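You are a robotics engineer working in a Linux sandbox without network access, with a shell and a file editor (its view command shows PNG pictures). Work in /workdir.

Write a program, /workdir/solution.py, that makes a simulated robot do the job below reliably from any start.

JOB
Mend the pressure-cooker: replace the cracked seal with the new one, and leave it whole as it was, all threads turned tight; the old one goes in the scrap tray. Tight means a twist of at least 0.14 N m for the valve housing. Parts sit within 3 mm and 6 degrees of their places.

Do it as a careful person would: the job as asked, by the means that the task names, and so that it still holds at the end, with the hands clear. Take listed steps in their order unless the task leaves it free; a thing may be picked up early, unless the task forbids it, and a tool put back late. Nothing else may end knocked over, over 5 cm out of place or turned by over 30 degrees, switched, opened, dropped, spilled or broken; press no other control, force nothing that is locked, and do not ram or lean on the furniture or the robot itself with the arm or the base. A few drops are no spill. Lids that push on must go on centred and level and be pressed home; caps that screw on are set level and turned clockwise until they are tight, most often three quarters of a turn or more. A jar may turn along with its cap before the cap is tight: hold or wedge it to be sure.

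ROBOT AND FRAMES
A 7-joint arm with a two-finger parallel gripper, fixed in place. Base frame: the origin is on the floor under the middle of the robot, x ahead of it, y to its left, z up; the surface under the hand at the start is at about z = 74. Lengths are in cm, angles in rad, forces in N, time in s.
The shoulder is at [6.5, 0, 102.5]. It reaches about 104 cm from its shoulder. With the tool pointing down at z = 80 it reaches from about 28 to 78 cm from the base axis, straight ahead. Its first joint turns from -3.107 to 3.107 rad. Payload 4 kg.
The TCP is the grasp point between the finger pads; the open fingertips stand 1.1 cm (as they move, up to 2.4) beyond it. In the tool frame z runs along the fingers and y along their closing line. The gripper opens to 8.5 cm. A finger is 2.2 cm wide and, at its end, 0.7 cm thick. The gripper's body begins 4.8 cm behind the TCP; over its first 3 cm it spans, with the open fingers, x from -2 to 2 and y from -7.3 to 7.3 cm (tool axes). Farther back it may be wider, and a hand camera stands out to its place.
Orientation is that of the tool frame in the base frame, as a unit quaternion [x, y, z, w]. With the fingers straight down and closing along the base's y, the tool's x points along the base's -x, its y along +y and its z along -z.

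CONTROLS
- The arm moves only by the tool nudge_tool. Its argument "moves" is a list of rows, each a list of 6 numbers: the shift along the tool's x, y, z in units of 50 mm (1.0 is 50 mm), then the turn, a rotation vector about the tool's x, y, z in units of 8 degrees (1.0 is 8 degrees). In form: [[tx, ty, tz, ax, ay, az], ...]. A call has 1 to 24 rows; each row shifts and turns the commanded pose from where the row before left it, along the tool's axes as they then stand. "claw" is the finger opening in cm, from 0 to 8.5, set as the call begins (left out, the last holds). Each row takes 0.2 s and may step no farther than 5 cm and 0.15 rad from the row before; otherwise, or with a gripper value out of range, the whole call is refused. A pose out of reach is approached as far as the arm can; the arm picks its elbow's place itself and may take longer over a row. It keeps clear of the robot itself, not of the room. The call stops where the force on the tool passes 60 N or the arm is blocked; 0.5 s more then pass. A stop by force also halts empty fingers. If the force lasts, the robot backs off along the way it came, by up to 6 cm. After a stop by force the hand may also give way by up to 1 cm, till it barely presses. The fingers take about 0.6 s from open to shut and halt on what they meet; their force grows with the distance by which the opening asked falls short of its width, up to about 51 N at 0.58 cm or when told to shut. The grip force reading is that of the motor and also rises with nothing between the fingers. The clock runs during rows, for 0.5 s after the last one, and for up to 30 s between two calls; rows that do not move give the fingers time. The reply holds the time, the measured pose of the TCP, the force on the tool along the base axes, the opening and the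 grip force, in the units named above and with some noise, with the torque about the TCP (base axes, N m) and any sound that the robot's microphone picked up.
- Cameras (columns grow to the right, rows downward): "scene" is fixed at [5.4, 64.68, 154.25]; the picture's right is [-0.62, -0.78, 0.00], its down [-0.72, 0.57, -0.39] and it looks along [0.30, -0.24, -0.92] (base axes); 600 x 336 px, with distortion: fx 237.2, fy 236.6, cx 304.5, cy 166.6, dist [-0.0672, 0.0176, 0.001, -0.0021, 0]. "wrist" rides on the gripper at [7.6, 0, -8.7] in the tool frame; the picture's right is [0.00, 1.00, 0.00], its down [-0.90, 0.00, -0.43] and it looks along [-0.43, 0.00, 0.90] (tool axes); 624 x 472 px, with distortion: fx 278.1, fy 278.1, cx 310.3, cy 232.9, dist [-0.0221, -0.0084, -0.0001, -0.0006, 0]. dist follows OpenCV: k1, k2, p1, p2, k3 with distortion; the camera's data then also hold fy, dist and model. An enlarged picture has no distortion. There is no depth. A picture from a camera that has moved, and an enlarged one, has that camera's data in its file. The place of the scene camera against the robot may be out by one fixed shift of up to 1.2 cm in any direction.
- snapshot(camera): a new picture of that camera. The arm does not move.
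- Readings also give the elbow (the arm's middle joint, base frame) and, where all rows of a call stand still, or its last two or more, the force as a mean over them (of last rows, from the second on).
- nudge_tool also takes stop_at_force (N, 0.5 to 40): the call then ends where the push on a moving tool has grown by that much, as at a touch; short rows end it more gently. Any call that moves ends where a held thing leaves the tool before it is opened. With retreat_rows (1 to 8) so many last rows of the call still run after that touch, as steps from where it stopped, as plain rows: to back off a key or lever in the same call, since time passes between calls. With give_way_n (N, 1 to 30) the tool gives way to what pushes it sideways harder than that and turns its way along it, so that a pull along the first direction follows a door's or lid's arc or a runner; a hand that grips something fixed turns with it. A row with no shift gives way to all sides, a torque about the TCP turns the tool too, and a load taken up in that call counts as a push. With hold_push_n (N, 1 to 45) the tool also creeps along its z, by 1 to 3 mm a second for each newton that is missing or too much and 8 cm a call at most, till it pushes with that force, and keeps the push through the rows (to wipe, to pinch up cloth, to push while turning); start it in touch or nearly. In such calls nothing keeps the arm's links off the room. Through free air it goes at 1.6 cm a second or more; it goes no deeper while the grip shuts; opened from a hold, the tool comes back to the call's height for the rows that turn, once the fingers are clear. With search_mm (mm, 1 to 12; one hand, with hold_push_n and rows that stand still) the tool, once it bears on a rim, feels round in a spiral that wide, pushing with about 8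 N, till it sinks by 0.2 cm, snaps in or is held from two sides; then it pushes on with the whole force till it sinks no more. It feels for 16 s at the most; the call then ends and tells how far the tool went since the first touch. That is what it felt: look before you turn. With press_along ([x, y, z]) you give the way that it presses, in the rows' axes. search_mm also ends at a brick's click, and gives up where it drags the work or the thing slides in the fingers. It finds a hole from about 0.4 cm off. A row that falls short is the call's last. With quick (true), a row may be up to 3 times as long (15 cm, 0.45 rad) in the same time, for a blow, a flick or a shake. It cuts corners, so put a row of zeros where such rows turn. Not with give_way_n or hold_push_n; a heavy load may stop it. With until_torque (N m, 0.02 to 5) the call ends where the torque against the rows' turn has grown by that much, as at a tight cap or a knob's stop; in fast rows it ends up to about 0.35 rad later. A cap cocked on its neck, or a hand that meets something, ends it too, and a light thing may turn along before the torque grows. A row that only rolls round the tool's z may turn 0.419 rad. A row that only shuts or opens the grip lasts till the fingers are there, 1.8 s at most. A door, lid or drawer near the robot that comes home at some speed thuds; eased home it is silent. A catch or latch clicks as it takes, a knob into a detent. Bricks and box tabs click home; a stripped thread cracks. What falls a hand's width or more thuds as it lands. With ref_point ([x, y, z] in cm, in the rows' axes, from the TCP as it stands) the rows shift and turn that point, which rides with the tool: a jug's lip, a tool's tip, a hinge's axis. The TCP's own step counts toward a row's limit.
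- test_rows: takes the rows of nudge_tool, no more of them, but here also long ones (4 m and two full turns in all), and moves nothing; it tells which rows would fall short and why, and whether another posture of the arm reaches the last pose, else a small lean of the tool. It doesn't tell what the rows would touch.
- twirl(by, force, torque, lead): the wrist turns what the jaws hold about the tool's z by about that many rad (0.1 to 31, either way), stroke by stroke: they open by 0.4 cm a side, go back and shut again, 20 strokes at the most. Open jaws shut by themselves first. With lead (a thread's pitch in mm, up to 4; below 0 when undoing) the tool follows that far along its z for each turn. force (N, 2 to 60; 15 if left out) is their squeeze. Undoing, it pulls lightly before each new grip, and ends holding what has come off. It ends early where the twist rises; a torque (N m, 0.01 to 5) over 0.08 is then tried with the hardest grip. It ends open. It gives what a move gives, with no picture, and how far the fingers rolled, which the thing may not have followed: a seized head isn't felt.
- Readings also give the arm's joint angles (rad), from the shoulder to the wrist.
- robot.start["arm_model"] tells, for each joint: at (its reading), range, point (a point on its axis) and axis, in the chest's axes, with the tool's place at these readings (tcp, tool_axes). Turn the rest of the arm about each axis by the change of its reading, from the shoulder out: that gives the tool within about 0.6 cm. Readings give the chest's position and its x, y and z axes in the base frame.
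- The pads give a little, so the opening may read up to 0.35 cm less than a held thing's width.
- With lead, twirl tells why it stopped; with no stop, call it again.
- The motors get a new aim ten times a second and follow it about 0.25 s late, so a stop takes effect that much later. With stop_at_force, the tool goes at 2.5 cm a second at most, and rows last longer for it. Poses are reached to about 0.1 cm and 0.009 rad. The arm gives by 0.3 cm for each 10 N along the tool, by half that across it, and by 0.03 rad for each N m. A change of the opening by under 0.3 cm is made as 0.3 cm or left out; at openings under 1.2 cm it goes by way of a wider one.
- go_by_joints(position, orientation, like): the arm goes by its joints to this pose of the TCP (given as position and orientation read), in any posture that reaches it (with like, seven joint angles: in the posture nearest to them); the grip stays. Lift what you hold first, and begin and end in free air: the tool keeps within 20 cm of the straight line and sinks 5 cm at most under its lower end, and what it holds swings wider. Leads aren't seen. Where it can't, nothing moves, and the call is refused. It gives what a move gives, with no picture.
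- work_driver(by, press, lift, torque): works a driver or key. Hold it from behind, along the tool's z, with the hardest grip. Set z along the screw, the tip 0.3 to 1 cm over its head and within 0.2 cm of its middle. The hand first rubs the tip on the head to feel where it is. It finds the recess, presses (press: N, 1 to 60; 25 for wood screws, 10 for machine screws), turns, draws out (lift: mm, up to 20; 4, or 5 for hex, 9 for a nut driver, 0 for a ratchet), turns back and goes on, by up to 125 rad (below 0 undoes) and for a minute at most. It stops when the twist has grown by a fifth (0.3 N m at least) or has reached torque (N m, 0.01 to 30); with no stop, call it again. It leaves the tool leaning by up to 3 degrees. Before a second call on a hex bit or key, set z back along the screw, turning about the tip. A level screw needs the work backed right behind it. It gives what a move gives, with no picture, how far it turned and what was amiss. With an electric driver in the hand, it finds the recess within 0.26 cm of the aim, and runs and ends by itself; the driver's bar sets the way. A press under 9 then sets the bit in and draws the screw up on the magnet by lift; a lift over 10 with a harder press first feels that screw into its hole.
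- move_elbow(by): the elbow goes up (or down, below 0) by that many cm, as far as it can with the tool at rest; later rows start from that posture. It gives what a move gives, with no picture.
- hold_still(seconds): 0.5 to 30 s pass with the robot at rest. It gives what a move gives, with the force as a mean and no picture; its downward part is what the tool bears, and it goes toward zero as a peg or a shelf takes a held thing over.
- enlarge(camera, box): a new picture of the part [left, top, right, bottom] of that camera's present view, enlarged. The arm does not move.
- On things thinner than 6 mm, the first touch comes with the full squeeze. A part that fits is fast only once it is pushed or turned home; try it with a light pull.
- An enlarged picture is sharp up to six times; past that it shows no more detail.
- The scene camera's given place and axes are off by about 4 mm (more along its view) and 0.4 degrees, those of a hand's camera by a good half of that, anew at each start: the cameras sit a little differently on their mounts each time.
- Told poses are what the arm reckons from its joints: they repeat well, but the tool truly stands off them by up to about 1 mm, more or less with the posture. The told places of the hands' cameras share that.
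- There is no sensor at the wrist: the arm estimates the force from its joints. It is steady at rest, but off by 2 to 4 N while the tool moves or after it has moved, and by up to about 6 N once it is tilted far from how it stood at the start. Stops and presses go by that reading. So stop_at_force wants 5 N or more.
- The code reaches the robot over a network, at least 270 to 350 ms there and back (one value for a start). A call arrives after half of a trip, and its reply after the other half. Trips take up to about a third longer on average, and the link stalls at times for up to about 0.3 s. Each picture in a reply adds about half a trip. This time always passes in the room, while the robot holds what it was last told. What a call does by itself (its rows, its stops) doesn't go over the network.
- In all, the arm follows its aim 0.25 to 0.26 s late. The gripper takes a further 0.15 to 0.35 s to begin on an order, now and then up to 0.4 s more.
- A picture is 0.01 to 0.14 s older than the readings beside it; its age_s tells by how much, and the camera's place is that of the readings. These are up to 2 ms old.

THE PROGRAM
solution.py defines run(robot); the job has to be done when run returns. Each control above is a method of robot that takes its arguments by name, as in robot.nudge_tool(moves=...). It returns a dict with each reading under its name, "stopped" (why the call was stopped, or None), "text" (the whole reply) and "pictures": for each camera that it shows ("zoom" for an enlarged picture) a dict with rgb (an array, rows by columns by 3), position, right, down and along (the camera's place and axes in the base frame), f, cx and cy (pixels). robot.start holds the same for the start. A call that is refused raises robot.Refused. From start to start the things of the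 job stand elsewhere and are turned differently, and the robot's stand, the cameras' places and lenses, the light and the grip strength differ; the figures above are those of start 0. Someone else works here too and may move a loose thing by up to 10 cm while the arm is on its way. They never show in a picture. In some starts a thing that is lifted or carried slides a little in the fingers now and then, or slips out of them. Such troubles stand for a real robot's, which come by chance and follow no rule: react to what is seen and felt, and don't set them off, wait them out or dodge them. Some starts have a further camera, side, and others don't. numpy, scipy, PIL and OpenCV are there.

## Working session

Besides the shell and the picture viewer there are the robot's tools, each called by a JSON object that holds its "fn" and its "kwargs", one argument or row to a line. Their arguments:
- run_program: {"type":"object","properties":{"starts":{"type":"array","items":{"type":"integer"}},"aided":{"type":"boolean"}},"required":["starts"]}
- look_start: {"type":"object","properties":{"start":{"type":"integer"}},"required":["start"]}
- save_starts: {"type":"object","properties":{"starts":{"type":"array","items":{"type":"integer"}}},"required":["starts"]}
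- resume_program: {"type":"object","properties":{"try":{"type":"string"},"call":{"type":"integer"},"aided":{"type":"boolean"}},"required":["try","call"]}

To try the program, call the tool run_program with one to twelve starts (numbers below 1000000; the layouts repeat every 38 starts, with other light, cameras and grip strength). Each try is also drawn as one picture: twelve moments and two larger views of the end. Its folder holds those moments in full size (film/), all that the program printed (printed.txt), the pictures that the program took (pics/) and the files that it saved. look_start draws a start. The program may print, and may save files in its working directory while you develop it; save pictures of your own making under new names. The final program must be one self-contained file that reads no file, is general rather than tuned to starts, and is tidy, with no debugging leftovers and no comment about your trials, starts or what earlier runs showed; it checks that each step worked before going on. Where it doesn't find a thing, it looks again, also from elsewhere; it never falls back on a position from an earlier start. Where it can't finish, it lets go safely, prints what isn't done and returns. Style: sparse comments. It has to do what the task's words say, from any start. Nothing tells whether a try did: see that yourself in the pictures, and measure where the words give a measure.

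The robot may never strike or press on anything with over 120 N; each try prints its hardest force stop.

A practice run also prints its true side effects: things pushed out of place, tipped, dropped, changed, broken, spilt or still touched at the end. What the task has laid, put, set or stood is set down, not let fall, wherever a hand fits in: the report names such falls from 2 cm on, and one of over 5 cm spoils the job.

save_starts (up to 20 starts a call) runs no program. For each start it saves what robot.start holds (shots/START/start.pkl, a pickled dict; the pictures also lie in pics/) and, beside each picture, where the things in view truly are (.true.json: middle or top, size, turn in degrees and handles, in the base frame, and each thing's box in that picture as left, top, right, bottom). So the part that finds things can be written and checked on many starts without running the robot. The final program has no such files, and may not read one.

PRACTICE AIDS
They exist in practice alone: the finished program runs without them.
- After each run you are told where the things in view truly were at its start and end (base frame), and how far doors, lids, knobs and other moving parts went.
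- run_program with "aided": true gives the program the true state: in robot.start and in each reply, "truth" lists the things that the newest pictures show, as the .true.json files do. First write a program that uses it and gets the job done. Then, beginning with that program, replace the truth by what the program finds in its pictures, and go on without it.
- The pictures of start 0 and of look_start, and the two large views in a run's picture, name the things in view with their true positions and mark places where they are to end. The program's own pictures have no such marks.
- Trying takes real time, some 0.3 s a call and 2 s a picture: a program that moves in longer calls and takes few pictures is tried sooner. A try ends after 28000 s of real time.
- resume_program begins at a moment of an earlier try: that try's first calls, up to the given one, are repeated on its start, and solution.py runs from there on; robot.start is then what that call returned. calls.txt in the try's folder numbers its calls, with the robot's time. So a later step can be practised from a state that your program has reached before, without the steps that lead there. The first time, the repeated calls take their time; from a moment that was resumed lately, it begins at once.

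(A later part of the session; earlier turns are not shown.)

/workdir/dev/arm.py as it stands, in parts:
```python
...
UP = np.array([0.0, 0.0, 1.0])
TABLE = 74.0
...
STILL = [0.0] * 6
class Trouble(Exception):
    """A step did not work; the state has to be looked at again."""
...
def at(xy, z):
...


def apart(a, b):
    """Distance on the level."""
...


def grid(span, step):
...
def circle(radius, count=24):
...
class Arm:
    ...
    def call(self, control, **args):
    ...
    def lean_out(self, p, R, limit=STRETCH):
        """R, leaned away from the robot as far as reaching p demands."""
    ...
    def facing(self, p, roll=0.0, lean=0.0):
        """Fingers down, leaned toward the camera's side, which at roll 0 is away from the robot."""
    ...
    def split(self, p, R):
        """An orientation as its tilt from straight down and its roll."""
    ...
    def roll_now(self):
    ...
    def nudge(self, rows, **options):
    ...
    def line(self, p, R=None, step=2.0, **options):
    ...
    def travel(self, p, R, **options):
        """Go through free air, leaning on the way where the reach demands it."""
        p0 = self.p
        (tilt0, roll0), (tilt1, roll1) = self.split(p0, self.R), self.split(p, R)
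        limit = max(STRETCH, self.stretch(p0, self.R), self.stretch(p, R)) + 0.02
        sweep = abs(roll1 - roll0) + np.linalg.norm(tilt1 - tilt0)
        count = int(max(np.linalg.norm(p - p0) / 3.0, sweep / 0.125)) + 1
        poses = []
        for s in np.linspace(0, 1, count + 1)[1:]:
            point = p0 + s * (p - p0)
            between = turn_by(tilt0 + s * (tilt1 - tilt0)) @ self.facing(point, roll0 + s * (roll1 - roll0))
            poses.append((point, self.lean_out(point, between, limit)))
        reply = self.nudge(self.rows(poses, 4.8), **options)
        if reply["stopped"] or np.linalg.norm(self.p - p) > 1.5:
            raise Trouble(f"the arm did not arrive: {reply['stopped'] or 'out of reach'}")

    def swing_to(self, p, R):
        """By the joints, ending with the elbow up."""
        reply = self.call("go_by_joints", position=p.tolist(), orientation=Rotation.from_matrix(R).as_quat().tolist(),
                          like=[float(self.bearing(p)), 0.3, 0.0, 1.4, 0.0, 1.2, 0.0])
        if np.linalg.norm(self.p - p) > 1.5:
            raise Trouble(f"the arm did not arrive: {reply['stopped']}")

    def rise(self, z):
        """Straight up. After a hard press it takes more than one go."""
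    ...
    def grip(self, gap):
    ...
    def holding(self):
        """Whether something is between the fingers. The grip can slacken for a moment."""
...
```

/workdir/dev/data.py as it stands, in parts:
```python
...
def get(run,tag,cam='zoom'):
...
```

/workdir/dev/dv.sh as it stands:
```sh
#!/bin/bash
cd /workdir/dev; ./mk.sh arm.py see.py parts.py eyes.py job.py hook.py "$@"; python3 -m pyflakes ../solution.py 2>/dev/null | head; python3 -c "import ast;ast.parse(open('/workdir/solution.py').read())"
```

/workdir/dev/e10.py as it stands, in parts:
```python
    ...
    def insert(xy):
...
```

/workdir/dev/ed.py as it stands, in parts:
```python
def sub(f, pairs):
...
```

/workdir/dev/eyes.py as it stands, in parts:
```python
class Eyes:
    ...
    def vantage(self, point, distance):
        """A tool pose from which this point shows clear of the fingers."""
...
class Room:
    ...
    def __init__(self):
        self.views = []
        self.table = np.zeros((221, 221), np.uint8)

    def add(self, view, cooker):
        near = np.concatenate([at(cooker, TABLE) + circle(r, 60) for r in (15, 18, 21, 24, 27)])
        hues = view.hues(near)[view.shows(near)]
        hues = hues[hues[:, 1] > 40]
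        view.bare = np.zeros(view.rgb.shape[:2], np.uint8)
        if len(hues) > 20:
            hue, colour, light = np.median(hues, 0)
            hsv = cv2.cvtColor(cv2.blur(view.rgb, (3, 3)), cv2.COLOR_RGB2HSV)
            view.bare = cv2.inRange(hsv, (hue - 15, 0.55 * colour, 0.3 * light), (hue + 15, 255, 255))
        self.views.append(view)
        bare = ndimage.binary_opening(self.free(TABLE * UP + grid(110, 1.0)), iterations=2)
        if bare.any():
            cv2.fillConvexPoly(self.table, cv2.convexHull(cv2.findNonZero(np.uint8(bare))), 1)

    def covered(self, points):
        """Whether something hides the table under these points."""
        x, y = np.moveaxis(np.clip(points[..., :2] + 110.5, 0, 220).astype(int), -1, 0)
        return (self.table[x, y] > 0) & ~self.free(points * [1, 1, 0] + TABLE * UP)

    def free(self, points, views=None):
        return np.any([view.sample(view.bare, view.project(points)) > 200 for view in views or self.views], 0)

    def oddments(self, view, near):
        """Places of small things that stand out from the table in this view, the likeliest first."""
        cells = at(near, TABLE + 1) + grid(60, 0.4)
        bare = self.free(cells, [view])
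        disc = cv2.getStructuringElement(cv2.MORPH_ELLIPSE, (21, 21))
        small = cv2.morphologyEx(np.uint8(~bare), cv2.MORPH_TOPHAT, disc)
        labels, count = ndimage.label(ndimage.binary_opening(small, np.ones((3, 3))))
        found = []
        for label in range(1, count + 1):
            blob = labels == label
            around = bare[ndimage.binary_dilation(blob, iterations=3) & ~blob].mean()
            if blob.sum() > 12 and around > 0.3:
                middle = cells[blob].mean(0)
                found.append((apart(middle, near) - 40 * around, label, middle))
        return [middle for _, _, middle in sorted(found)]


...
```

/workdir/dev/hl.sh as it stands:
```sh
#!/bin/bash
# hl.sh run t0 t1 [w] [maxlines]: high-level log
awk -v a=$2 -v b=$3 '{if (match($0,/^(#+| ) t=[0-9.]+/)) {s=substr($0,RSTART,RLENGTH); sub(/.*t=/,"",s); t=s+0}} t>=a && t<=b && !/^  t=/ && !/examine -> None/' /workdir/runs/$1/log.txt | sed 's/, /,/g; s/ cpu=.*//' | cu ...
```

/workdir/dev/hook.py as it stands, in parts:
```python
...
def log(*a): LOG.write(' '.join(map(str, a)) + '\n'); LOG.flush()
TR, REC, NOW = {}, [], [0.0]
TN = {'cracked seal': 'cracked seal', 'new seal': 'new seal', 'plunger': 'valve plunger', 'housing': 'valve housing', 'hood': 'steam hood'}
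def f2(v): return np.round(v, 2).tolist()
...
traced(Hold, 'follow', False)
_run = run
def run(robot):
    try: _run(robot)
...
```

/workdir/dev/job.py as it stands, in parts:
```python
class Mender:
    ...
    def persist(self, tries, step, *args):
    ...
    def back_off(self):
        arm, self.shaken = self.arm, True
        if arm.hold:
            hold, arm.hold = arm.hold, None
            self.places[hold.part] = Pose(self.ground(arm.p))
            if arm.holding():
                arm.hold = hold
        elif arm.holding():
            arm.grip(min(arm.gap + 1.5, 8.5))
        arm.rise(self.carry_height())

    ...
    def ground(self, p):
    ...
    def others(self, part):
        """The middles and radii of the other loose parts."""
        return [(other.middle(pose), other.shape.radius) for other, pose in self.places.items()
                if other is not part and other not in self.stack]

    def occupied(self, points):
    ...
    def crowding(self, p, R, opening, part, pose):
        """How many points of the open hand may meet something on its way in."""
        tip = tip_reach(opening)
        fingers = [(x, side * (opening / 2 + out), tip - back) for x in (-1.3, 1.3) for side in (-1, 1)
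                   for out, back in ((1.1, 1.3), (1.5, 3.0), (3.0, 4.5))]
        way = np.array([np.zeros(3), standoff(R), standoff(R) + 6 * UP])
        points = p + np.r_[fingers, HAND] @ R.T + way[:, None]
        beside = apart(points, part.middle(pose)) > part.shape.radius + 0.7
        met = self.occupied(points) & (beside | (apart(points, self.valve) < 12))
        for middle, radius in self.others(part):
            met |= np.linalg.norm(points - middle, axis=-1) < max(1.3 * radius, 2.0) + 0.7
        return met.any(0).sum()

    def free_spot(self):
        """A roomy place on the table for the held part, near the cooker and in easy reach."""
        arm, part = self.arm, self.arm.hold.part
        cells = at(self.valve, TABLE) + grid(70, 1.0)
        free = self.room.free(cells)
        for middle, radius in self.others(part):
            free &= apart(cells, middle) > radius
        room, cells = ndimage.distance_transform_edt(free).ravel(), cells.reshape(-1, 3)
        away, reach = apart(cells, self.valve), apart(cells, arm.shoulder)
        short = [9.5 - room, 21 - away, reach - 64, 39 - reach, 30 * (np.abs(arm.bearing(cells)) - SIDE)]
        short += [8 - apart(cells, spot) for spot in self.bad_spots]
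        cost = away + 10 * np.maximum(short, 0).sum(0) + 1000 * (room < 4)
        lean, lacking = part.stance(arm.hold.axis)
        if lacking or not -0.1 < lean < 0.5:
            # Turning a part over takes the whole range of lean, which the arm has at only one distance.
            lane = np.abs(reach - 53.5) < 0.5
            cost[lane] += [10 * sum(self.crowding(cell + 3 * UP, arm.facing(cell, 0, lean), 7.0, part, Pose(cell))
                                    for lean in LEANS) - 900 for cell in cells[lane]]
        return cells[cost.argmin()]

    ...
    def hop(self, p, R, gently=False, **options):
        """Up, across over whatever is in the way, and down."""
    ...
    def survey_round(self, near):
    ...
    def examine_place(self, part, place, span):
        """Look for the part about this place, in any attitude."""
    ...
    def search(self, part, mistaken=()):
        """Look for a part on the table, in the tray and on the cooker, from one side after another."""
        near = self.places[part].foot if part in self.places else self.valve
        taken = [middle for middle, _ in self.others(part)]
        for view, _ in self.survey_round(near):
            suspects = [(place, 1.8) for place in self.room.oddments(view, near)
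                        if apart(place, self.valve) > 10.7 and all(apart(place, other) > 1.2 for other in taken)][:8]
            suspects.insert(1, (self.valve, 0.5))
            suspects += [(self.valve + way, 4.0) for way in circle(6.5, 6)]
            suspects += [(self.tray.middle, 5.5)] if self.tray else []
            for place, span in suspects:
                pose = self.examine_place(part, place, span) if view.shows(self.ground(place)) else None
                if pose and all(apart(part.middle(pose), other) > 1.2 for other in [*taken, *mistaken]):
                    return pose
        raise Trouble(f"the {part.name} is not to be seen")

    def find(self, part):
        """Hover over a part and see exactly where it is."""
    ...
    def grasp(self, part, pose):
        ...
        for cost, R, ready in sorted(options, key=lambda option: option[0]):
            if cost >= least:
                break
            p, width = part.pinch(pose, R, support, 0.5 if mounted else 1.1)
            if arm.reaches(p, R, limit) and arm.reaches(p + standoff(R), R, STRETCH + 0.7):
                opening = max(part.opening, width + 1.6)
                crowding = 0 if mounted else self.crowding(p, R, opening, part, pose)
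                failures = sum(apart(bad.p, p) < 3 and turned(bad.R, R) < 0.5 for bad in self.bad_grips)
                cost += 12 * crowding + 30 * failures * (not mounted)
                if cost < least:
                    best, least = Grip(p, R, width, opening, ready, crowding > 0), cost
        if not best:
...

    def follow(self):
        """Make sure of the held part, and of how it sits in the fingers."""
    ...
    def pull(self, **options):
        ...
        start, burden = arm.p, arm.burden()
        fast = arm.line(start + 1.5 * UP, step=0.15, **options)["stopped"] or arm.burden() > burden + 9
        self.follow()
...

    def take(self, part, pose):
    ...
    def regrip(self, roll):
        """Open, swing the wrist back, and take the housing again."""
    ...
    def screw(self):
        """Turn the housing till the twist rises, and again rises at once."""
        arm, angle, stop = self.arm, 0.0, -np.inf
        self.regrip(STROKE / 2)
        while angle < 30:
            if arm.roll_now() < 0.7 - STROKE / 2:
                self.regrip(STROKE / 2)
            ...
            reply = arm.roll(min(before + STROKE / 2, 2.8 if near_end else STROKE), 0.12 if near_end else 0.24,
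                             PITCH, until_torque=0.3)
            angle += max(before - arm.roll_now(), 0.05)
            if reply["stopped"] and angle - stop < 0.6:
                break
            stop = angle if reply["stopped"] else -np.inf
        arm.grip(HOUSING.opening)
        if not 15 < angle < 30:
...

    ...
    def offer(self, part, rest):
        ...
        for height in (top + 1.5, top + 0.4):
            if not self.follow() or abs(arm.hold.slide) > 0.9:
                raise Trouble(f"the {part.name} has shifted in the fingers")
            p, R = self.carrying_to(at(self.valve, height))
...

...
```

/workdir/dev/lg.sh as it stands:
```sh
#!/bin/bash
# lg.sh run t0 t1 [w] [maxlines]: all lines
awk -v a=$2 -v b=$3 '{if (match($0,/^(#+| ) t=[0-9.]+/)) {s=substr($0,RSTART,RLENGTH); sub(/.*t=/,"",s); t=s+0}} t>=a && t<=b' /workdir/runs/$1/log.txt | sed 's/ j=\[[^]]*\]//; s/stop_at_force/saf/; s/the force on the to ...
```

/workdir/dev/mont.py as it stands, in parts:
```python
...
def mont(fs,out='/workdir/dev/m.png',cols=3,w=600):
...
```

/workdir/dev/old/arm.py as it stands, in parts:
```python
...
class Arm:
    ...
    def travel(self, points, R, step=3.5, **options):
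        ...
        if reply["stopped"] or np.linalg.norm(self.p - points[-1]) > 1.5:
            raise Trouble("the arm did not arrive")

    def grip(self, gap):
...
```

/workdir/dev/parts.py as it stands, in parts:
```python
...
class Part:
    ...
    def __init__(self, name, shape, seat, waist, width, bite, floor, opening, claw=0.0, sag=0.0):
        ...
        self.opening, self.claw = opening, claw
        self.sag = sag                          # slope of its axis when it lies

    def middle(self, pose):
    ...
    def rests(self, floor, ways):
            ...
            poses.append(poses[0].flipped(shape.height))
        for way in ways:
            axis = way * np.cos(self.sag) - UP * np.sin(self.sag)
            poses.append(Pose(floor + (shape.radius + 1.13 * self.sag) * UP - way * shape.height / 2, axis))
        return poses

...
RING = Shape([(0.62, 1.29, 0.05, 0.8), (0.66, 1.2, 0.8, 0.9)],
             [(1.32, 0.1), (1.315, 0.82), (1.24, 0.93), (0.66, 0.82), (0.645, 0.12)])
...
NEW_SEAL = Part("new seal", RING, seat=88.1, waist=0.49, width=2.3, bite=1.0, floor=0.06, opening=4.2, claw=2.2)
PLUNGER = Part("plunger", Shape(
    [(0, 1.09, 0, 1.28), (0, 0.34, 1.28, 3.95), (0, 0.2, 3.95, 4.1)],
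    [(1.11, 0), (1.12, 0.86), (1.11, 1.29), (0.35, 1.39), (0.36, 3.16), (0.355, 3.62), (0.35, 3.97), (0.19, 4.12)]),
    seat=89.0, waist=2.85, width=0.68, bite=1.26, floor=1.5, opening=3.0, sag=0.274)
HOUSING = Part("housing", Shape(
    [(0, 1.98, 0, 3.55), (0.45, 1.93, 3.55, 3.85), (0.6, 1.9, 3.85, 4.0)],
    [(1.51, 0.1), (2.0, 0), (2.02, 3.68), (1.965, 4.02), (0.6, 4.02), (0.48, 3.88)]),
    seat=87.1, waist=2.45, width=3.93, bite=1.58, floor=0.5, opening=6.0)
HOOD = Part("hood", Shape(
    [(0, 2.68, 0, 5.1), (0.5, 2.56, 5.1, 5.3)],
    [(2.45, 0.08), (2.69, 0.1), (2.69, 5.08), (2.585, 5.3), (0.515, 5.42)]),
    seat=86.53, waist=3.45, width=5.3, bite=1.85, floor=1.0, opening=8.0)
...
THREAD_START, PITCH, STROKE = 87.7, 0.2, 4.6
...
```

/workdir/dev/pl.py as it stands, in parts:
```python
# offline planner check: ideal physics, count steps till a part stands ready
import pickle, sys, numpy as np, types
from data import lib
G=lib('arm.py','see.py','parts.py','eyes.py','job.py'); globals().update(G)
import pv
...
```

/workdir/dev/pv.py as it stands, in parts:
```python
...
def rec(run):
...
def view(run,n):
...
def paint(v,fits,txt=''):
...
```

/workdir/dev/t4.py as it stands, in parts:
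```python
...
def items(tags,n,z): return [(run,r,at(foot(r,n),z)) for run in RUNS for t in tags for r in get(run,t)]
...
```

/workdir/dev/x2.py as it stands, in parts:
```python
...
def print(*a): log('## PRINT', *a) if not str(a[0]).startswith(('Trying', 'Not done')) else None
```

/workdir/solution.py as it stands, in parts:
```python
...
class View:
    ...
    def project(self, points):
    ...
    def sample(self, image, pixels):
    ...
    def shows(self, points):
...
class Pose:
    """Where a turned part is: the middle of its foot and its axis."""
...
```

```bash
cd /workdir/dev; python3 - <<'E'
from pv import *
ims=[]
for run,ns in (('028_start14',(56,)),('028_start16',None)):
    R=rec(run)
    if ns is None: ns=[n for n,r in enumerate(R) if r['t']>532 and not r['fits']][:1]
    for n in ns: ims.append(paint(view(run,n),[],f'{run[9:]}:{n}'))
    print(ns, R[-1]['truth']['valve plunger'])
mont(ims,cols=2,w=640)
E
./hl.sh 028_start16 528 570 140 30 | grep -v 'fit pic\|survey\|back_off\|clear_away'; ./lg.sh 028_start16 530 533 140 9 | grep '^  t'
```

```text
(56,) {'name': 'valve plunger', 'centre': [51.0, 28.6, 75.1], 'size': [2.2, 2.2, 4.1], 'yaw': 123.0, 'tilt': 90, 'foot_top_z': [73.6, 76.6], 't': 1652.2}
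[74] {'name': 'valve plunger', 'centre': [33.0, 51.8, 91.1], 'size': [2.2, 2.2, 4.1], 'yaw': 78.0, 'tilt': 0, 'foot_top_z': [89.0, 93.1], 't': 545.5}
## t=530.3 TROUBLE in sight_valve: the hood has slipped out
# t=530.3 fit_next
#   free_spot -> [41.05,30.66,74.0] 
# t=530.3 put_down [41.05,30.66,74.0]
## t=532.4 TROUBLE in put_down: the hood has slipped out
# t=535.0 fit_next
# t=535.0 find hood
#   grasp ->  [41.02,30.66,77.61] roll=0.00 lean=0.00 w=5.3 ready=1 crowded=0
# t=538.0 search hood []
#   examine -> Pose([28.62,43.93,76.66] tilt 86 s=0.63) err=[10.81,2.64,0.15] ttilt=90
#   search -> Pose([28.62,43.93,76.66] tilt 86 s=0.63) 
#   grasp ->  [28.02,40.88,77.23] roll=0.30 lean=0.80 w=5.4 ready=0 crowded=1
## t=557.5 TROUBLE in find: the arm did not arrive: stopped in row 5: the force on the tool changed by as much as was asked; the commanded p
# t=562.1 fit_next
# t=562.1 find hood
#   grasp ->  [28.02,40.88,77.23] roll=0.30 lean=0.80 w=5.4 ready=0 crowded=1
## t=568.3 TROUBLE in find: the arm did not arrive: stopped in row 5: the force on the tool changed by as much as was asked; the commanded p
  t=530.3 nudge_tool RAISED the hood has slipped out p=[42.08,30.85,98.48] heard=heard: popheard: thud
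  t=532.4 nudge6  p=[41.02,30.66,80.53] F=[1.6,-1.6,0.9] Tz=0.19 gap=0.0 g=24.7  
```

View /workdir/dev/m.png

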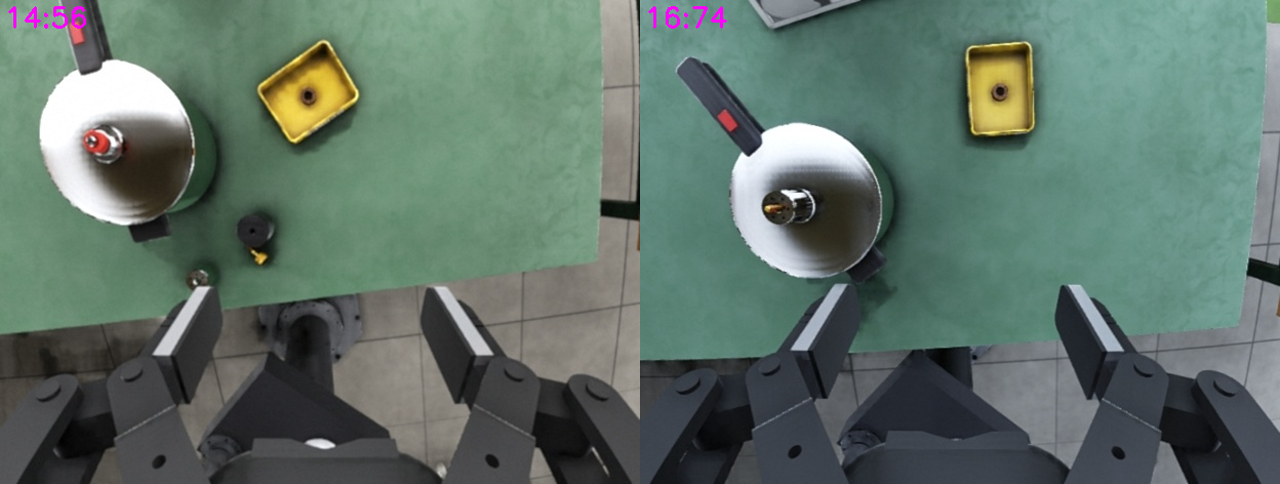

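```bash
cd /workdir/dev; ./lg.sh 028_start13 428 448 150 40 | grep -v 'fit pic\|enlar' | sed 's/ F=\[[^]]*\]//; s/until_torque/ut/' | cut -c1-120 | tail -16; ./lg.sh 028_start15 256 267 150 14 | grep -v 'fit pic\|enlar'; ./lg.sh 028_start27 259 268 150 14 | grep -v 'fit pic\|enlar'; ./hl.sh 028_start5 500 512 140 12
```

```text
  t=428.5 nudge22 {'saf': 6} p=[22.23,58.87,90.81] Tz=0.05 gap=3.96 g=41.2 stopped in row 22: F
#   follow -> True slide=-0.03 foot=[-0.01,0.0,3.08] axis=[-0.0,0.0,-1.0]
#   lower -> 0.05 
# t=428.5 screw
  t=430.9 nudge1 {'claw': 5.2} p=[22.17,58.94,90.82] Tz=0.01 gap=5.25 g=0.1  
  t=433.9 nudge10  p=[22.23,58.87,90.92] Tz=-0.08 gap=5.25 g=0.2  
  t=434.9 nudge1  p=[22.06,58.88,90.31] Tz=-0.02 gap=5.25 g=0.0  
  t=435.9 nudge1  p=[22.17,58.87,90.32] Tz=-0.1 gap=5.25 g=0.0  
  t=437.8 nudge1 {'claw': 0.0} p=[22.17,58.88,90.35] Tz=-0.11 gap=4.0 g=42.5  
  t=444.8 nudge21 {'ut': 0.3} p=[22.33,58.9,90.24] Tz=-0.27 gap=3.96 g=41.7 stopped in row 19: the torque grew by the am
  t=446.2 nudge5 {'ut': 0.3} p=[22.32,58.87,90.23] Tz=-0.04 gap=3.96 g=42.0 stopped in row 3: the torque grew by the amo
  t=447.6 nudge1 {'claw': 6.0} p=[22.32,58.87,90.23] Tz=-0.01 gap=5.96 g=0.2  
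## t=447.6 TROUBLE in screw: the housing jams on its thread
# t=447.6 back_off
  t=258.2 nudge1 {'claw': 0.0} p=[40.62,53.16,90.58] F=[-0.7,1.0,0.1] Tz=0.1 gap=2.55 g=48.8  
  t=260.1 nudge3  p=[40.62,53.16,90.58] F=[-0.9,1.3,0.1] Tz=0.08 gap=2.55 g=48.8  
  t=263.2 nudge11  p=[40.58,53.05,91.27] F=[-0.7,0.0,-15.2] Tz=-0.18 gap=2.55 g=48.8  
  t=264.6 nudge3  p=[40.59,53.05,91.3] F=[-1.1,-0.9,-15.0] Tz=-0.18 gap=2.55 g=49.3  
#   follow -> True slide=0.00 foot=[-0.32,0.0,2.47] axis=[0.22,-0.0,-0.98]
  t=266.5 nudge3 {'saf': 30} p=[40.69,53.21,91.3] F=[-3.0,-5.9,-5.6] Tz=-0.04 gap=2.55 g=48.8  
#   pull -> False 
## t=266.5 TROUBLE in take: the cracked seal does not come off
# t=266.5 back_off
  t=259.3 nudge1 {'claw': 0.0} p=[65.29,-14.54,90.65] F=[0.5,3.0,2.0] Tz=0.09 gap=2.48 g=44.6  
  t=261.1 nudge3  p=[65.29,-14.54,90.65] F=[0.4,3.3,2.1] Tz=0.07 gap=2.48 g=44.6  
  t=264.1 nudge11  p=[65.22,-14.66,91.59] F=[-2.6,1.4,-13.1] Tz=0.02 gap=2.48 g=44.7  
  t=265.5 nudge3  p=[65.22,-14.66,91.6] F=[-2.9,1.4,-13.5] Tz=0.01 gap=2.48 g=44.8  
#   follow -> True slide=0.00 foot=[-0.22,0.0,2.54] axis=[0.14,-0.0,-0.99]
  t=267.6 nudge4 {'saf': 30} p=[65.3,-14.66,91.65] F=[-8.1,1.8,-0.5] Tz=0.02 gap=2.48 g=44.8  
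#   pull -> False 
## t=267.6 TROUBLE in take: the cracked seal does not come off
# t=267.6 back_off
#   follow -> True slide=0.54 foot=[-0.13,0.0,3.08] axis=[-0.0,-0.0,-1.0]
# t=504.5 offer housing 87.70
# t=504.5 sight_valve 94.60
   fit pic82 n=1 span=1.2 Pose([30.05,60.33,87.0] tilt 0 s=0.79) d=[0.01,0.02,0.0]
#   sight_valve -> None valve=[30.05,60.33,0.0]
#   follow -> True slide=1.50 foot=[-0.13,0.0,3.08] axis=[-0.0,-0.0,-1.0]
## t=511.6 TROUBLE in offer: the housing has shifted in the fingers
# t=511.6 back_off
```

```bash
cd /workdir/dev; python3 - <<'E'
from pv import *
R=rec('028_start13'); last=None
for n,r in enumerate(R):
    T=r['truth']; c=T.get('pressure cooker'); h=T.get('valve housing')
    k=(c and c['yaw'], h and 400<r['t']<500 and (h['centre'],h['tilt'],h['yaw']))
    if k!=last: print(n,r['t'],k)
    last=k
E
./lg.sh 028_start13 437 447 400 40 | grep -o 'stopped.*' | cut -c1-300; grep -P '^  t=44[46]' ../runs/028_start13/log.txt | grep -oP 'F=\[.*?\]|j=\[.*?\]'
```

```text
0 10.6 (94.0, None)
1 18.4 (94.0, False)
59 402.2 (94.0, ([33.2, 27.9, 76.0], 0, 172.0))
62 410.5 (94.0, ([33.2, 27.8, 79.0], 0, 172.0))
63 417.9 (94.0, ([21.4, 56.2, 97.1], 0, -159.0))
64 417.9 (94.0, ([21.4, 56.2, 97.0], 0, -159.0))
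65 420.4 (94.0, ([22.2, 58.9, 96.6], 0, -159.0))
66 428.5 (94.0, ([22.2, 58.9, 89.7], 0, -158.0))
67 457.9 (94.0, ([22.2, 58.9, 89.6], 0, -38.0))
71 484.5 (94.0, ([22.2, 58.9, 89.7], 0, -135.0))
72 490.8 (94.0, ([22.1, 58.9, 91.2], 0, -135.0))
73 492.7 (94.0, ([22.1, 58.9, 97.0], 0, -135.0))
74 503.1 (94.0, False)
86 645.7 (86.0, False)
stopped in row 19: the torque grew by the amount asked; the commanded pose is now the measured one 
stopped in row 3: the torque grew by the amount asked; the commanded pose is now the measured one 
F=[-0.3, 0.8, -1.4]
j=[1.43, 0.84, 0.29, 1.06, -0.22, 1.27, -1.37]
F=[-0.2, 0.3, -1.7]
j=[1.46, 0.84, 0.37, 1.06, -0.28, 1.28, -1.71]
```

```bash
cd /workdir/dev; cat > scr.py <<'E'
import re,sys,glob
for d in sorted(glob.glob(f'/workdir/runs/{sys.argv[1]}_start*')):
    L=open(d+'/log.txt').read().split('\n'); idx=[i for i,l in enumerate(L) if l.endswith(' screw')]
    for i in idx:
        out=[];j7=None;tot=0
        for l in L[i+1:]:
            if l.startswith('#') and not l.startswith('#  '): break
            m=re.search(r'Tz=(\S+) gap=(\S+) g=(\S+) j=\[(.*?)\]',l)
            if not m: continue
            j=[float(x) for x in m[4].split(',')]
            if 'until_torque' in l:
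                tot+=j7-j[6]; out.append(f"{tot:.1f}:{float(m[1]):.2f}{'*' if 'torque grew' in l else ''}")
            elif "'claw': 0.0" in l or ("'claw': 6.0" in l): out.append(f'({float(m[1]):.2f})')
            elif float(m[3])>10 and 'nudge' in l: out.append(f'[{float(m[1]):.2f}]')
            j7=j[6]
        print(d.split('start')[1],' '.join(out[-9:]))
E
python3 scr.py 028; python3 scr.py 024
```

```text
12 12.7:0.21 (0.21) 15.2:0.09 15.3:0.34 16.9:0.23 (0.05) 17.6:-0.21* 17.7:-0.10* (0.04)
13 (-0.11) 3.3:-0.27* 3.7:-0.04* (-0.01)
13 12.3:0.04 (-0.08) 14.7:0.17 14.8:0.01 16.4:0.11 (0.12) 16.9:-0.42* 16.9:-0.28* (-0.09)
15 12.5:0.04 (-0.06) 15.0:-0.03 15.1:-0.02 16.7:0.06 (-0.05) 17.1:-0.30* 17.1:-0.14* (0.00)
16 12.0:0.23 (0.09) 14.4:0.16 14.5:0.22 16.1:0.09 (0.28) 16.5:0.09* 16.5:-0.13* (0.20)
17 12.5:0.04 (0.00) 15.0:-0.07 15.1:-0.06 16.7:-0.10 (-0.06) 17.1:-0.15* 17.2:-0.23* (-0.04)
19 12.3:-0.01 (-0.02) 14.8:-0.06 14.9:-0.01 16.5:0.02 (-0.16) 16.8:-0.24* 17.0:-0.26* (-0.04)
21 12.7:-0.09 (-0.08) 14.1:0.28* 16.6:0.22 16.7:-0.19 (0.12) 17.7:0.01* 17.7:-0.23* (-0.06)
27 12.4:-0.16 (0.07) 14.8:-0.01 14.9:-0.01 16.5:0.10 (-0.04) 16.9:-0.22* 17.0:-0.24* (-0.06)
36 12.4:-0.02 (0.00) 14.8:0.00 14.9:-0.02 16.6:0.02 (-0.17) 16.9:-0.29* 17.0:-0.16* (0.04)
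5 12.7:-0.05 (0.06) 15.2:0.13 15.3:-0.03 16.9:0.16 (0.09) 17.3:-0.09* 17.4:-0.02* (0.24)
7 12.7:-0.04 (-0.11) 15.2:-0.19 15.3:-0.18 17.0:-0.05 (-0.19) 17.3:-0.36* 17.4:-0.31* (-0.09)
10 12.1:0.01 [-0.03] 14.5:0.11 14.6:-0.01 16.2:0.03 [-0.05] 16.5:-0.26* 16.6:-0.21* (0.00)
11 11.9:0.03 [0.06] 14.2:-0.09 14.3:-0.05 15.9:-0.04 [0.05] 16.5:0.00* 16.5:-0.08* (0.07)
2 12.8:-0.08 [0.07] 15.3:-0.03 15.4:0.06 17.1:0.06 [-0.04] 17.4:-0.16* 17.5:-0.20* (0.03)
21 12.7:0.18 [0.13] 15.2:-0.04 15.3:0.23 17.0:0.15 [0.06] 17.5:-0.05* 17.5:-0.10* (0.00)
3 9.1:-0.24* 12.6:-0.26 [-0.32] 14.4:-0.19* 16.9:-0.36 [-0.20] 17.5:-0.69* 17.6:-0.41* (-0.26)
4 12.6:0.06 [0.04] 15.2:-0.16 15.3:-0.05 17.0:0.06 [0.02] 17.6:-0.20* 17.6:-0.25* (-0.07)
6 12.1:0.12 [0.05] 14.5:0.02 14.6:0.05 16.1:0.17 [0.01] 16.7:-0.22* 16.8:-0.05* (0.18)
7 12.7:-0.06 [-0.08] 15.2:0.01 15.3:0.03 17.0:0.02 [-0.17] 17.4:-0.23* 17.5:-0.29* (-0.10)
8 12.4:0.16 [0.04] 14.8:-0.05 14.9:0.14 16.5:0.03 [0.18] 17.0:-0.18* 17.1:-0.05* (0.07)
9 [0.01] 14.6:-0.01 14.7:-0.13 15.4:0.01* 16.3:-0.02 [-0.03] 16.7:-0.27* 16.9:-0.35* (-0.13)
```

```bash
cd /workdir/dev; python3 - <<'E'
from ed import sub
sub('parts.py',[("""        for way in ways:
            axis = way * np.cos(self.sag) - UP * np.sin(self.sag)
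            poses.append(Pose(floor + (shape.radius + 1.13 * self.sag) * UP - way * shape.height / 2, axis))
""","""        for sag in {0.0, self.sag}:
            poses += [Pose(floor + (shape.radius + 1.13 * sag) * UP - way * shape.height / 2,
                           way * np.cos(sag) - UP * np.sin(sag)) for way in ways]
"""),("# slope of its axis when it lies","# how far its axis can slope when it lies")])
sub('arm.py',[("""            raise Trouble(f"the arm did not arrive: {reply['stopped'] or 'out of reach'}")
""","""            raise Trouble("the arm met something" if reply["stopped"] else "the arm fell short")
"""),("""        reply = self.call("go_by_joints", position=p.tolist(), orientation=Rotation.from_matrix(R).as_quat().tolist(),
                          like=[""","""        self.call("go_by_joints", position=p.tolist(), orientation=Rotation.from_matrix(R).as_quat().tolist(),
                  like=["""),("""            raise Trouble(f"the arm did not arrive: {reply['stopped']}")
""","""            raise Trouble("the arm did not arrive")
""")])
sub('eyes.py',[("""    def oddments(self, view, near):
        \"\"\"Places of small things that stand out from the table in this view, the likeliest first.\"\"\"
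        cells = at(near, TABLE + 1) + grid(60, 0.4)
        bare = self.free(cells, [view])
""","""    def oddments(self, view, near, known):
        \"\"\"Places of small things that stand out from the table in this view, the likeliest first.\"\"\"
        cells, mask = at(near, TABLE + 1) + grid(60, 0.4), view.bare.copy()
        for hull in known:
            cv2.fillConvexPoly(mask, cv2.convexHull(view.project(hull).astype(np.int32)), 255)
        bare = view.sample(mask, view.project(cells)) > 200
"""),("""    def free(self, points, views=None):
        return np.any([view.sample(view.bare, view.project(points)) > 200 for view in views or self.views], 0)
""","""    def free(self, points):
        return np.any([view.sample(view.bare, view.project(points)) > 200 for view in self.views], 0)
"""),("""        x, y = np.moveaxis(np.clip(points[..., :2] + 110.5, 0, 220).astype(int), -1, 0)
        return (self.table[x, y] > 0) & ~self.free(points * [1, 1, 0] + TABLE * UP)
""","""        return (self.inland(points) > 0) & ~self.free(points * [1, 1, 0] + TABLE * UP)
"""),("""    def covered(self, points):""","""    def inland(self, points):
        \"\"\"How far these points are from the table's edge.\"\"\"
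        x, y = np.moveaxis(np.clip(points[..., :2] + 110.5, 0, 220).astype(int), -1, 0)
        return self.depth[x, y]

    def covered(self, points):"""),
("""        self.table = np.zeros((221, 221), np.uint8)
""","""        self.depth = np.zeros((221, 221))
"""),("""            cv2.fillConvexPoly(self.table, cv2.convexHull(cv2.findNonZero(np.uint8(bare))), 1)
""","""            table = cv2.fillConvexPoly(np.uint8(bare), cv2.convexHull(cv2.findNonZero(np.uint8(bare))), 1)
            self.depth = ndimage.distance_transform_edt(table)
""")])
sub('job.py',[("""            self.places[hold.part] = Pose(self.ground(arm.p))
            if arm.holding():
""","""            self.places[hold.part] = Pose(self.ground(arm.p))
            arm.nudge([STILL] * 5)
            if arm.holding():
"""),
("""        \"\"\"The middles and radii of the other loose parts.\"\"\"
        return [(other.middle(pose), other.shape.radius) for other, pose in self.places.items()
                if other is not part and other not in self.stack]
""","""        \"\"\"The other loose parts and their poses.\"\"\"
        return [(other, pose) for other, pose in self.places.items() if other is not part and other not in self.stack]
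"""),
("""        for middle, radius in self.others(part):
            met |= np.linalg.norm(points - middle, axis=-1) < max(1.3 * radius, 2.0) + 0.7
""","""        for other, place in self.others(part):
            met |= np.linalg.norm(points - other.middle(place), axis=-1) < max(1.3 * other.shape.radius, 2.0) + 0.7
"""),
("""        for middle, radius in self.others(part):
            free &= apart(cells, middle) > radius
""","""        for other, pose in self.others(part):
            free &= apart(cells, other.middle(pose)) > other.shape.radius
"""),
("""        short += [8 - apart(cells, spot) for spot in self.bad_spots]
""","""        short += [0.05 * (20 - self.room.inland(cells)), *(8 - apart(cells, spot) for spot in self.bad_spots)]
"""),
("""        taken = [middle for middle, _ in self.others(part)]
        for view, _ in self.survey_round(near):
            suspects = [(place, 1.8) for place in self.room.oddments(view, near)
                        if apart(place, self.valve) > 10.7 and all(apart(place, other) > 1.2 for other in taken)][:8]
            suspects.insert(1, (self.valve, 0.5))
            suspects += [(self.valve + way, 4.0) for way in circle(6.5, 6)]
            suspects += [(self.tray.middle, 5.5)] if self.tray else []
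            for place, span in suspects:
                pose = self.examine_place(part, place, span) if view.shows(self.ground(place)) else None
                if pose and all(apart(part.middle(pose), other) > 1.2 for other in [*taken, *mistaken]):
                    return pose
""","""        known = [other.shape.hull(pose, 0.5) for other, pose in self.others(part)]
        taken = [*mistaken, *(hull.mean(0) for hull in known)]
        for view, _ in self.survey_round(near):
            oddments = self.room.oddments(view, near, known)
            suspects = [(place, 2.2) for place in oddments if apart(place, self.valve) > 10.7][:8]
            suspects.insert(1, (self.valve, 0.5))
            suspects += [(self.valve + way, 4.0) for way in circle(6.5, 6)]
            suspects += [(self.tray.middle, 5.5)] if self.tray else []
            for place, span in suspects:
                if not view.shows(self.ground(place)):
                    continue
                self.hop(view.p, view.R)
                pose = self.examine_place(part, place, span)
                if pose and all(apart(part.middle(pose), other) > 1.2 for other in taken):
                    self.hop(*self.eyes.vantage(self.ground(part.middle(pose)), 38))
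                    again = self.examine_place(part, part.middle(pose), 1.2)
                    if again and apart(part.middle(again), part.middle(pose)) < 1.5:
                        return again
"""),
("cost += 12 * crowding + 30 * failures","cost += 12 * crowding + 60 * failures"),
("""        fast = arm.line(start + 1.5 * UP, step=0.15,""","""        way = 2.5 if arm.hold.part.shape is RING else 1.5
        fast = arm.line(start + way * UP, step=0.15,"""),
("""            if not self.follow() or abs(arm.hold.slide) > 0.9:
""","""            if not self.follow():
"""),
("""        arm, angle, stop = self.arm, 0.0, -np.inf
        self.regrip(STROKE / 2)
        while angle < 30:
""","""        arm, angle, stops = self.arm, 0.0, 0
        self.regrip(STROKE / 2)
        while angle < 30 and stops < (2 if angle > 15 else 4):
"""),
("""            angle += max(before - arm.roll_now(), 0.05)
            if reply["stopped"] and angle - stop < 0.6:
                break
            stop = angle if reply["stopped"] else -np.inf
""","""            gained = max(before - arm.roll_now(), 0.02)
            angle += gained
            stops = (stops + 1 if gained < 0.3 else 1) if reply["stopped"] else 0
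""")])
sub('hook.py',[("_run = run\n","""_roll = Arm.roll
def roll(self, *a, **k):
    b = self.roll_now(); r = _roll(self, *a, **k)
    if 'until_torque' in k: log(f"#   gained {b - self.roll_now():.2f} {'*' if r['stopped'] else ''}")
    return r
Arm.roll = roll
_run = run
""")])
E
cat > x2.py <<'E'


def drops(self, part, n):
    arm = self.arm
    for i in range(n):
        try:
            self.take(part, self.persist(8, self.clear_away, part))
            p = at(arm.p + RNG.uniform(0, 0.6) * (self.valve - arm.p) * (RNG.random() < 0.4), RNG.uniform(88, 98))
            arm.rise(p[2]); arm.travel(p, arm.lean_out(p, arm.facing(p, RNG.uniform(-1.5, 1.5), RNG.uniform(0.05, 0.45))))
            arm.hold = None
            arm.grip(arm.gap + 1.5)
            self.places[part] = Pose(self.ground(arm.p))
            t0 = NOW[0]; log(f'## DROP {part.name} t={t0} at {f2(p)}')
            self.back_off()
            self.persist(8, self.clear_away, part)
            log(f'## STOOD {NOW[0] - t0:.0f}s tilt={TR[TN[part.name]].get("tilt")}')
        except Trouble as e:
            log(f'## FAILED {part.name} {e}'); self.persist(3, self.let_go); return


def work(self):
    global RNG
    RNG = np.random.default_rng(int(abs(self.arm.state['pictures']['wrist']['f']) * 1000))
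    self.persist(3, self.find_cooker)
    self.persist(4, self.calibrate)
    self.places[NEW_SEAL] = self.persist(2, self.search, NEW_SEAL)
    for n in (0, 0, 0):
        part = self.stack.pop()
        self.places[part] = Pose(at(self.valve, part.seat))
        self.persist(8, self.clear_away, part)
    for part in (PLUNGER, HOUSING, HOOD, NEW_SEAL): drops(self, part, 1 + (part is not NEW_SEAL))
Mender.work = work
_print = print
def print(*a): log('## PRINT', *a) if not str(a[0]).startswith(('Trying', 'Not done')) else None
E
./dv.sh x2.py; python3 pl.py 6 027_start12; cat > chk.py <<'E'
# poor man's pyflakes: undefined globals, unused methods, long lines
import ast,builtins,re,sys
s=open('/workdir/solution.py').read(); t=ast.parse(s)
names={n.id for n in ast.walk(t) if isinstance(n,ast.Name) and not isinstance(n.ctx,ast.Load)}|{n.name for n in ast.walk(t) if isinstance(n,(ast.FunctionDef,ast.ClassDef,ast.ExceptHandler))}|{a.arg for a in ast.walk(t) if isinstance(a,ast.arg)}|{(a.asname or a.name) for a in ast.walk(t) if isinstance(a,ast.alias)}|set(dir(builtins))
print('undefined',{n.id for n in ast.walk(t) if isinstance(n,ast.Name) and n.id not in names})
print('unused',[n for n in names-set(dir(builtins)) if n and len(re.findall(r'\b'+n+r'\b',s))<2 and n not in('run','_')])
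print('long',[i+1 for i,l in enumerate(s.split('\n')[:s[:s.find('import pickle')].count('\n')]) if len(l)>120])
E
python3 chk.py
```

```text
12 o18/68:s0.1 u16/56:s-0.1,s0.8 u12/54:e0.8C3,s0.8 o20/82:e0.3C1,s0.8 u16/81:s0.3C1 u14/63:s0.0
undefined set()
unused ['_print']
long []
```

{"fn": "run_program", "kwargs": {
  "starts": [0,1,2,3,4,6,8,9,10,11],
  "aided": true
}}

```text
start 0: the program ran to its end; ended at 1246 s after 681 calls; force stops 0; side effects: none; picture: runs/029_start0/film.png
truly, at the start (base frame, cm): pressure cooker middle [25.6, 52.1, 81.7], turned 109.0 degrees; new seal middle [51.8, 37.3, 74.4], turned 127.0 degrees; valve plunger middle [27.3, 47.4, 91.1], turned 109.0 degrees; steam hood middle [27.3, 47.4, 89.2], turned 109.0 degrees; cooker scrap top [61.9, 42.1, 74.4], turned -57.0 degrees
truly, at the end (base frame, cm): pressure cooker middle [25.5, 51.8, 81.7], turned 109.0 degrees; new seal middle [55.0, 40.7, 74.4], turned 117.0 degrees; valve plunger middle [39.1, 34.5, 76.0], turned 69.0 degrees; valve housing middle [37.6, 37.7, 76.0], turned -172.0 degrees; steam hood middle [53.8, 5.0, 76.7], turned -88.0 degrees; cracked seal middle [27.1, 47.1, 88.6], turned 109.0 degrees; cooker scrap top [61.9, 42.1, 74.4], turned -57.0 degrees; scrap tray middle [61.9, 42.1, 75.3], turned -57.0 degrees; leaflet middle [66.4, 68.2, 87.3], turned -35.0 degrees

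start 1: the program ran to its end; ended at 3390 s after 1781 calls; force stops 0; side effects: none; picture: runs/029_start1/film.png
truly, at the start (base frame, cm): pressure cooker middle [43.0, 59.3, 81.7], turned 131.0 degrees; new seal middle [41.0, 37.0, 74.4], turned -92.0 degrees; valve plunger middle [46.3, 55.5, 91.1], turned 131.0 degrees; steam hood middle [46.3, 55.5, 89.2], turned 131.0 degrees; cooker scrap top [62.4, 32.3, 74.4], turned -61.0 degrees
truly, at the end (base frame, cm): pressure cooker middle [42.9, 59.2, 81.8], turned 131.0 degrees; new seal middle [41.6, 37.5, 74.4], turned -69.0 degrees; valve plunger middle [39.6, 39.2, 74.8], turned 8.0 degrees; valve housing middle [58.0, 18.6, 76.0], turned -53.0 degrees; steam hood middle [32.8, 50.8, 76.7], turned -71.0 degrees; cracked seal middle [46.2, 55.4, 88.6], turned 131.0 degrees; cooker scrap top [62.4, 32.3, 74.4], turned -61.0 degrees; scrap tray middle [62.4, 32.3, 75.3], turned -61.0 degrees

start 2: the program ran to its end; ended at 1585 s after 846 calls; force stops 0; side effects: none; picture: runs/029_start2/film.png
truly, at the start (base frame, cm): pressure cooker middle [31.7, -64.6, 81.7], turned -30.0 degrees; new seal middle [4.5, -57.8, 74.4], turned 94.0 degrees; steam hood middle [27.4, -62.1, 89.2], turned -30.0 degrees; cooker scrap top [-1.4, -80.8, 74.4], turned -152.0 degrees
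truly, at the end (base frame, cm): pressure cooker middle [31.2, -64.7, 81.7], turned -32.0 degrees; new seal middle [2.9, -62.5, 74.4], turned -67.0 degrees; valve plunger middle [43.7, -35.9, 76.0], turned -72.0 degrees; valve housing middle [38.4, -42.0, 76.0], turned -37.0 degrees; steam hood middle [63.2, -77.8, 76.7], turned 74.0 degrees; cracked seal middle [27.0, -62.0, 88.6], turned -32.0 degrees; cooker scrap top [-1.4, -80.8, 74.4], turned -152.0 degrees; scrap tray middle [-1.4, -80.8, 75.3], turned -152.0 degrees

start 3: the program ran to its end; ended at 1981 s after 1039 calls; force stops 0; side effects: none; picture: runs/029_start3/film.png
truly, at the start (base frame, cm): pressure cooker middle [30.3, 63.1, 81.7], turned 116.0 degrees; new seal middle [54.9, 29.3, 74.4], turned 6.0 degrees; valve plunger middle [32.5, 58.6, 91.1], turned 116.0 degrees; steam hood middle [32.5, 58.6, 89.2], turned 116.0 degrees; cooker scrap top [59.0, 40.4, 74.4], turned -34.0 degrees
truly, at the end (base frame, cm): pressure cooker middle [30.3, 63.0, 81.7], turned 116.0 degrees; new seal middle [51.5, 27.5, 74.4], turned 87.0 degrees; valve plunger middle [42.9, 41.2, 76.0], turned -8.0 degrees; valve housing middle [69.3, 58.0, 76.0], turned 62.0 degrees; steam hood middle [56.5, 18.5, 76.6], turned 117.0 degrees; cracked seal middle [32.5, 58.5, 88.6], turned 116.0 degrees; cooker scrap top [60.3, 40.9, 74.4], turned -40.0 degrees; scrap tray middle [60.3, 40.9, 75.3], turned -40.0 degrees

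start 4: the program ran to its end; ended at 1216 s after 667 calls; force stops 0; side effects: none; picture: runs/029_start4/film.png
truly, at the start (base frame, cm): pressure cooker middle [24.3, 66.1, 81.7], turned 134.0 degrees; new seal middle [35.9, 39.2, 74.4], turned -43.0 degrees; valve plunger middle [27.8, 62.5, 91.1], turned 134.0 degrees; steam hood middle [27.8, 62.5, 89.2], turned 134.0 degrees; cooker scrap top [54.8, 48.8, 74.4], turned 70.0 degrees
truly, at the end (base frame, cm): pressure cooker middle [24.3, 66.1, 81.7], turned 134.0 degrees; new seal middle [38.8, 42.7, 74.4], turned -8.0 degrees; valve plunger middle [52.1, 26.1, 76.0], turned -115.0 degrees; valve housing middle [60.4, 17.4, 76.0], turned -19.0 degrees; steam hood middle [67.2, 36.7, 76.6], turned -17.0 degrees; cracked seal middle [27.8, 62.5, 88.6], turned 134.0 degrees; cooker scrap top [56.5, 48.1, 74.4], turned 68.0 degrees; scrap tray middle [56.5, 48.1, 75.3], turned 68.0 degrees

start 6: the program ran to its end; ended at 1964 s after 1081 calls; force stops 0; side effects: cooker plunger on the floor; picture: runs/029_start6/film.png
truly, at the start (base frame, cm): pressure cooker middle [20.5, 61.5, 81.7], turned 102.0 degrees; new seal middle [55.4, 36.1, 74.4], turned -88.0 degrees; valve plunger middle [21.5, 56.6, 91.1], turned 102.0 degrees; steam hood middle [21.5, 56.6, 89.2], turned 102.0 degrees; cooker scrap top [60.1, 49.0, 74.4], turned 178.0 degrees
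truly, at the end (base frame, cm): pressure cooker middle [20.2, 61.6, 81.7], turned 110.0 degrees; new seal middle [61.5, 30.9, 74.4], turned -167.0 degrees; valve housing middle [38.3, 22.6, 76.0], turned 150.0 degrees; steam hood middle [34.3, 50.4, 76.7], turned -119.0 degrees; cracked seal middle [21.8, 56.8, 88.6], turned 110.0 degrees; cooker scrap top [60.1, 49.0, 74.4], turned 178.0 degrees; scrap tray middle [60.1, 49.0, 75.3], turned 178.0 degrees

start 8: the program ran to its end; ended at 2186 s after 1291 calls; force stops 0; side effects: cooker plunger on the floor; picture: runs/029_start8/film.png
truly, at the start (base frame, cm): pressure cooker middle [33.3, 61.2, 81.7], turned 75.0 degrees; new seal middle [52.6, 40.2, 74.4], turned 38.0 degrees; steam hood middle [32.0, 56.4, 89.2], turned 75.0 degrees; cooker scrap top [72.6, 54.2, 74.4], turned -34.0 degrees
truly, at the end (base frame, cm): pressure cooker middle [33.2, 61.0, 81.7], turned 75.0 degrees; new seal middle [69.1, 32.1, 74.4], turned -107.0 degrees; valve housing middle [63.7, 51.1, 75.9], turned -3.0 degrees; steam hood middle [50.1, 31.3, 76.6], turned 171.0 degrees; cracked seal middle [31.9, 56.2, 88.6], turned 75.0 degrees; cooker scrap top [72.7, 54.3, 74.4], turned -34.0 degrees; scrap tray middle [72.7, 54.3, 75.3], turned -34.0 degrees

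start 9: the program ran to its end; ended at 1566 s after 882 calls; force stops 0; side effects: none; picture: runs/029_start9/film.png
truly, at the start (base frame, cm): pressure cooker middle [18.7, 61.1, 81.7], turned 138.0 degrees; new seal middle [35.2, 38.6, 74.4], turned 169.0 degrees; valve plunger middle [22.5, 57.7, 91.1], turned 138.0 degrees; steam hood middle [22.5, 57.7, 89.2], turned 138.0 degrees; cooker scrap top [54.0, 51.6, 74.4], turned -74.0 degrees
truly, at the end (base frame, cm):

start 10: the program ran to its end; ended at 3138 s after 1798 calls; force stops 0; side effects: cooker plunger on the floor; picture: runs/029_start10/film.png
truly, at the start (base frame, cm): pressure cooker middle [47.9, -45.8, 81.7], turned -10.0 degrees; new seal middle [24.1, -59.4, 74.4], turned 22.0 degrees; valve plunger middle [43.0, -45.0, 91.1], turned -10.0 degrees; steam hood middle [43.0, -45.0, 89.2], turned -10.0 degrees; cooker scrap top [27.6, -72.6, 74.4], turned -135.0 degrees
truly, at the end (base frame, cm): pressure cooker middle [47.8, -45.8, 81.7], turned -10.0 degrees; new seal middle [43.0, -23.9, 74.4], turned 63.0 degrees; valve housing middle [70.9, -16.9, 76.0], turned -56.0 degrees; steam hood middle [54.5, -26.8, 76.6], turned 15.0 degrees; cracked seal middle [42.9, -44.9, 88.6], turned -10.0 degrees; cooker scrap top [27.6, -72.6, 74.4], turned -135.0 degrees

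start 11: the program ran to its end; ended at 1382 s after 724 calls; force stops 0; side effects: none; picture: runs/029_start11/film.png
truly, at the start (base frame, cm): pressure cooker middle [34.7, 49.8, 81.7], turned 76.0 degrees; new seal middle [53.2, 37.0, 74.4], turned 32.0 degrees; valve plunger middle [33.5, 44.9, 91.1], turned 76.0 degrees; steam hood middle [33.5, 44.9, 89.2], turned 76.0 degrees; cooker scrap top [68.6, 40.2, 74.4], turned -58.0 degrees
truly, at the end (base frame, cm): pressure cooker middle [34.7, 49.8, 81.7], turned 76.0 degrees; new seal middle [52.2, 38.1, 74.4], turned -29.0 degrees; valve plunger middle [43.4, 32.4, 74.8], turned 58.0 degrees; valve housing middle [45.9, 30.5, 76.0], turned 50.0 degrees; steam hood middle [50.3, 25.9, 76.6], turned 56.0 degrees; cracked seal middle [33.5, 44.9, 88.6], turned 76.0 degrees; cooker scrap top [70.1, 37.6, 74.4], turned -60.0 degrees; scrap tray middle [70.1, 37.6, 75.3], turned -60.0 degrees; leaflet middle [73.8, 65.5, 87.3], turned -46.0 degrees
```

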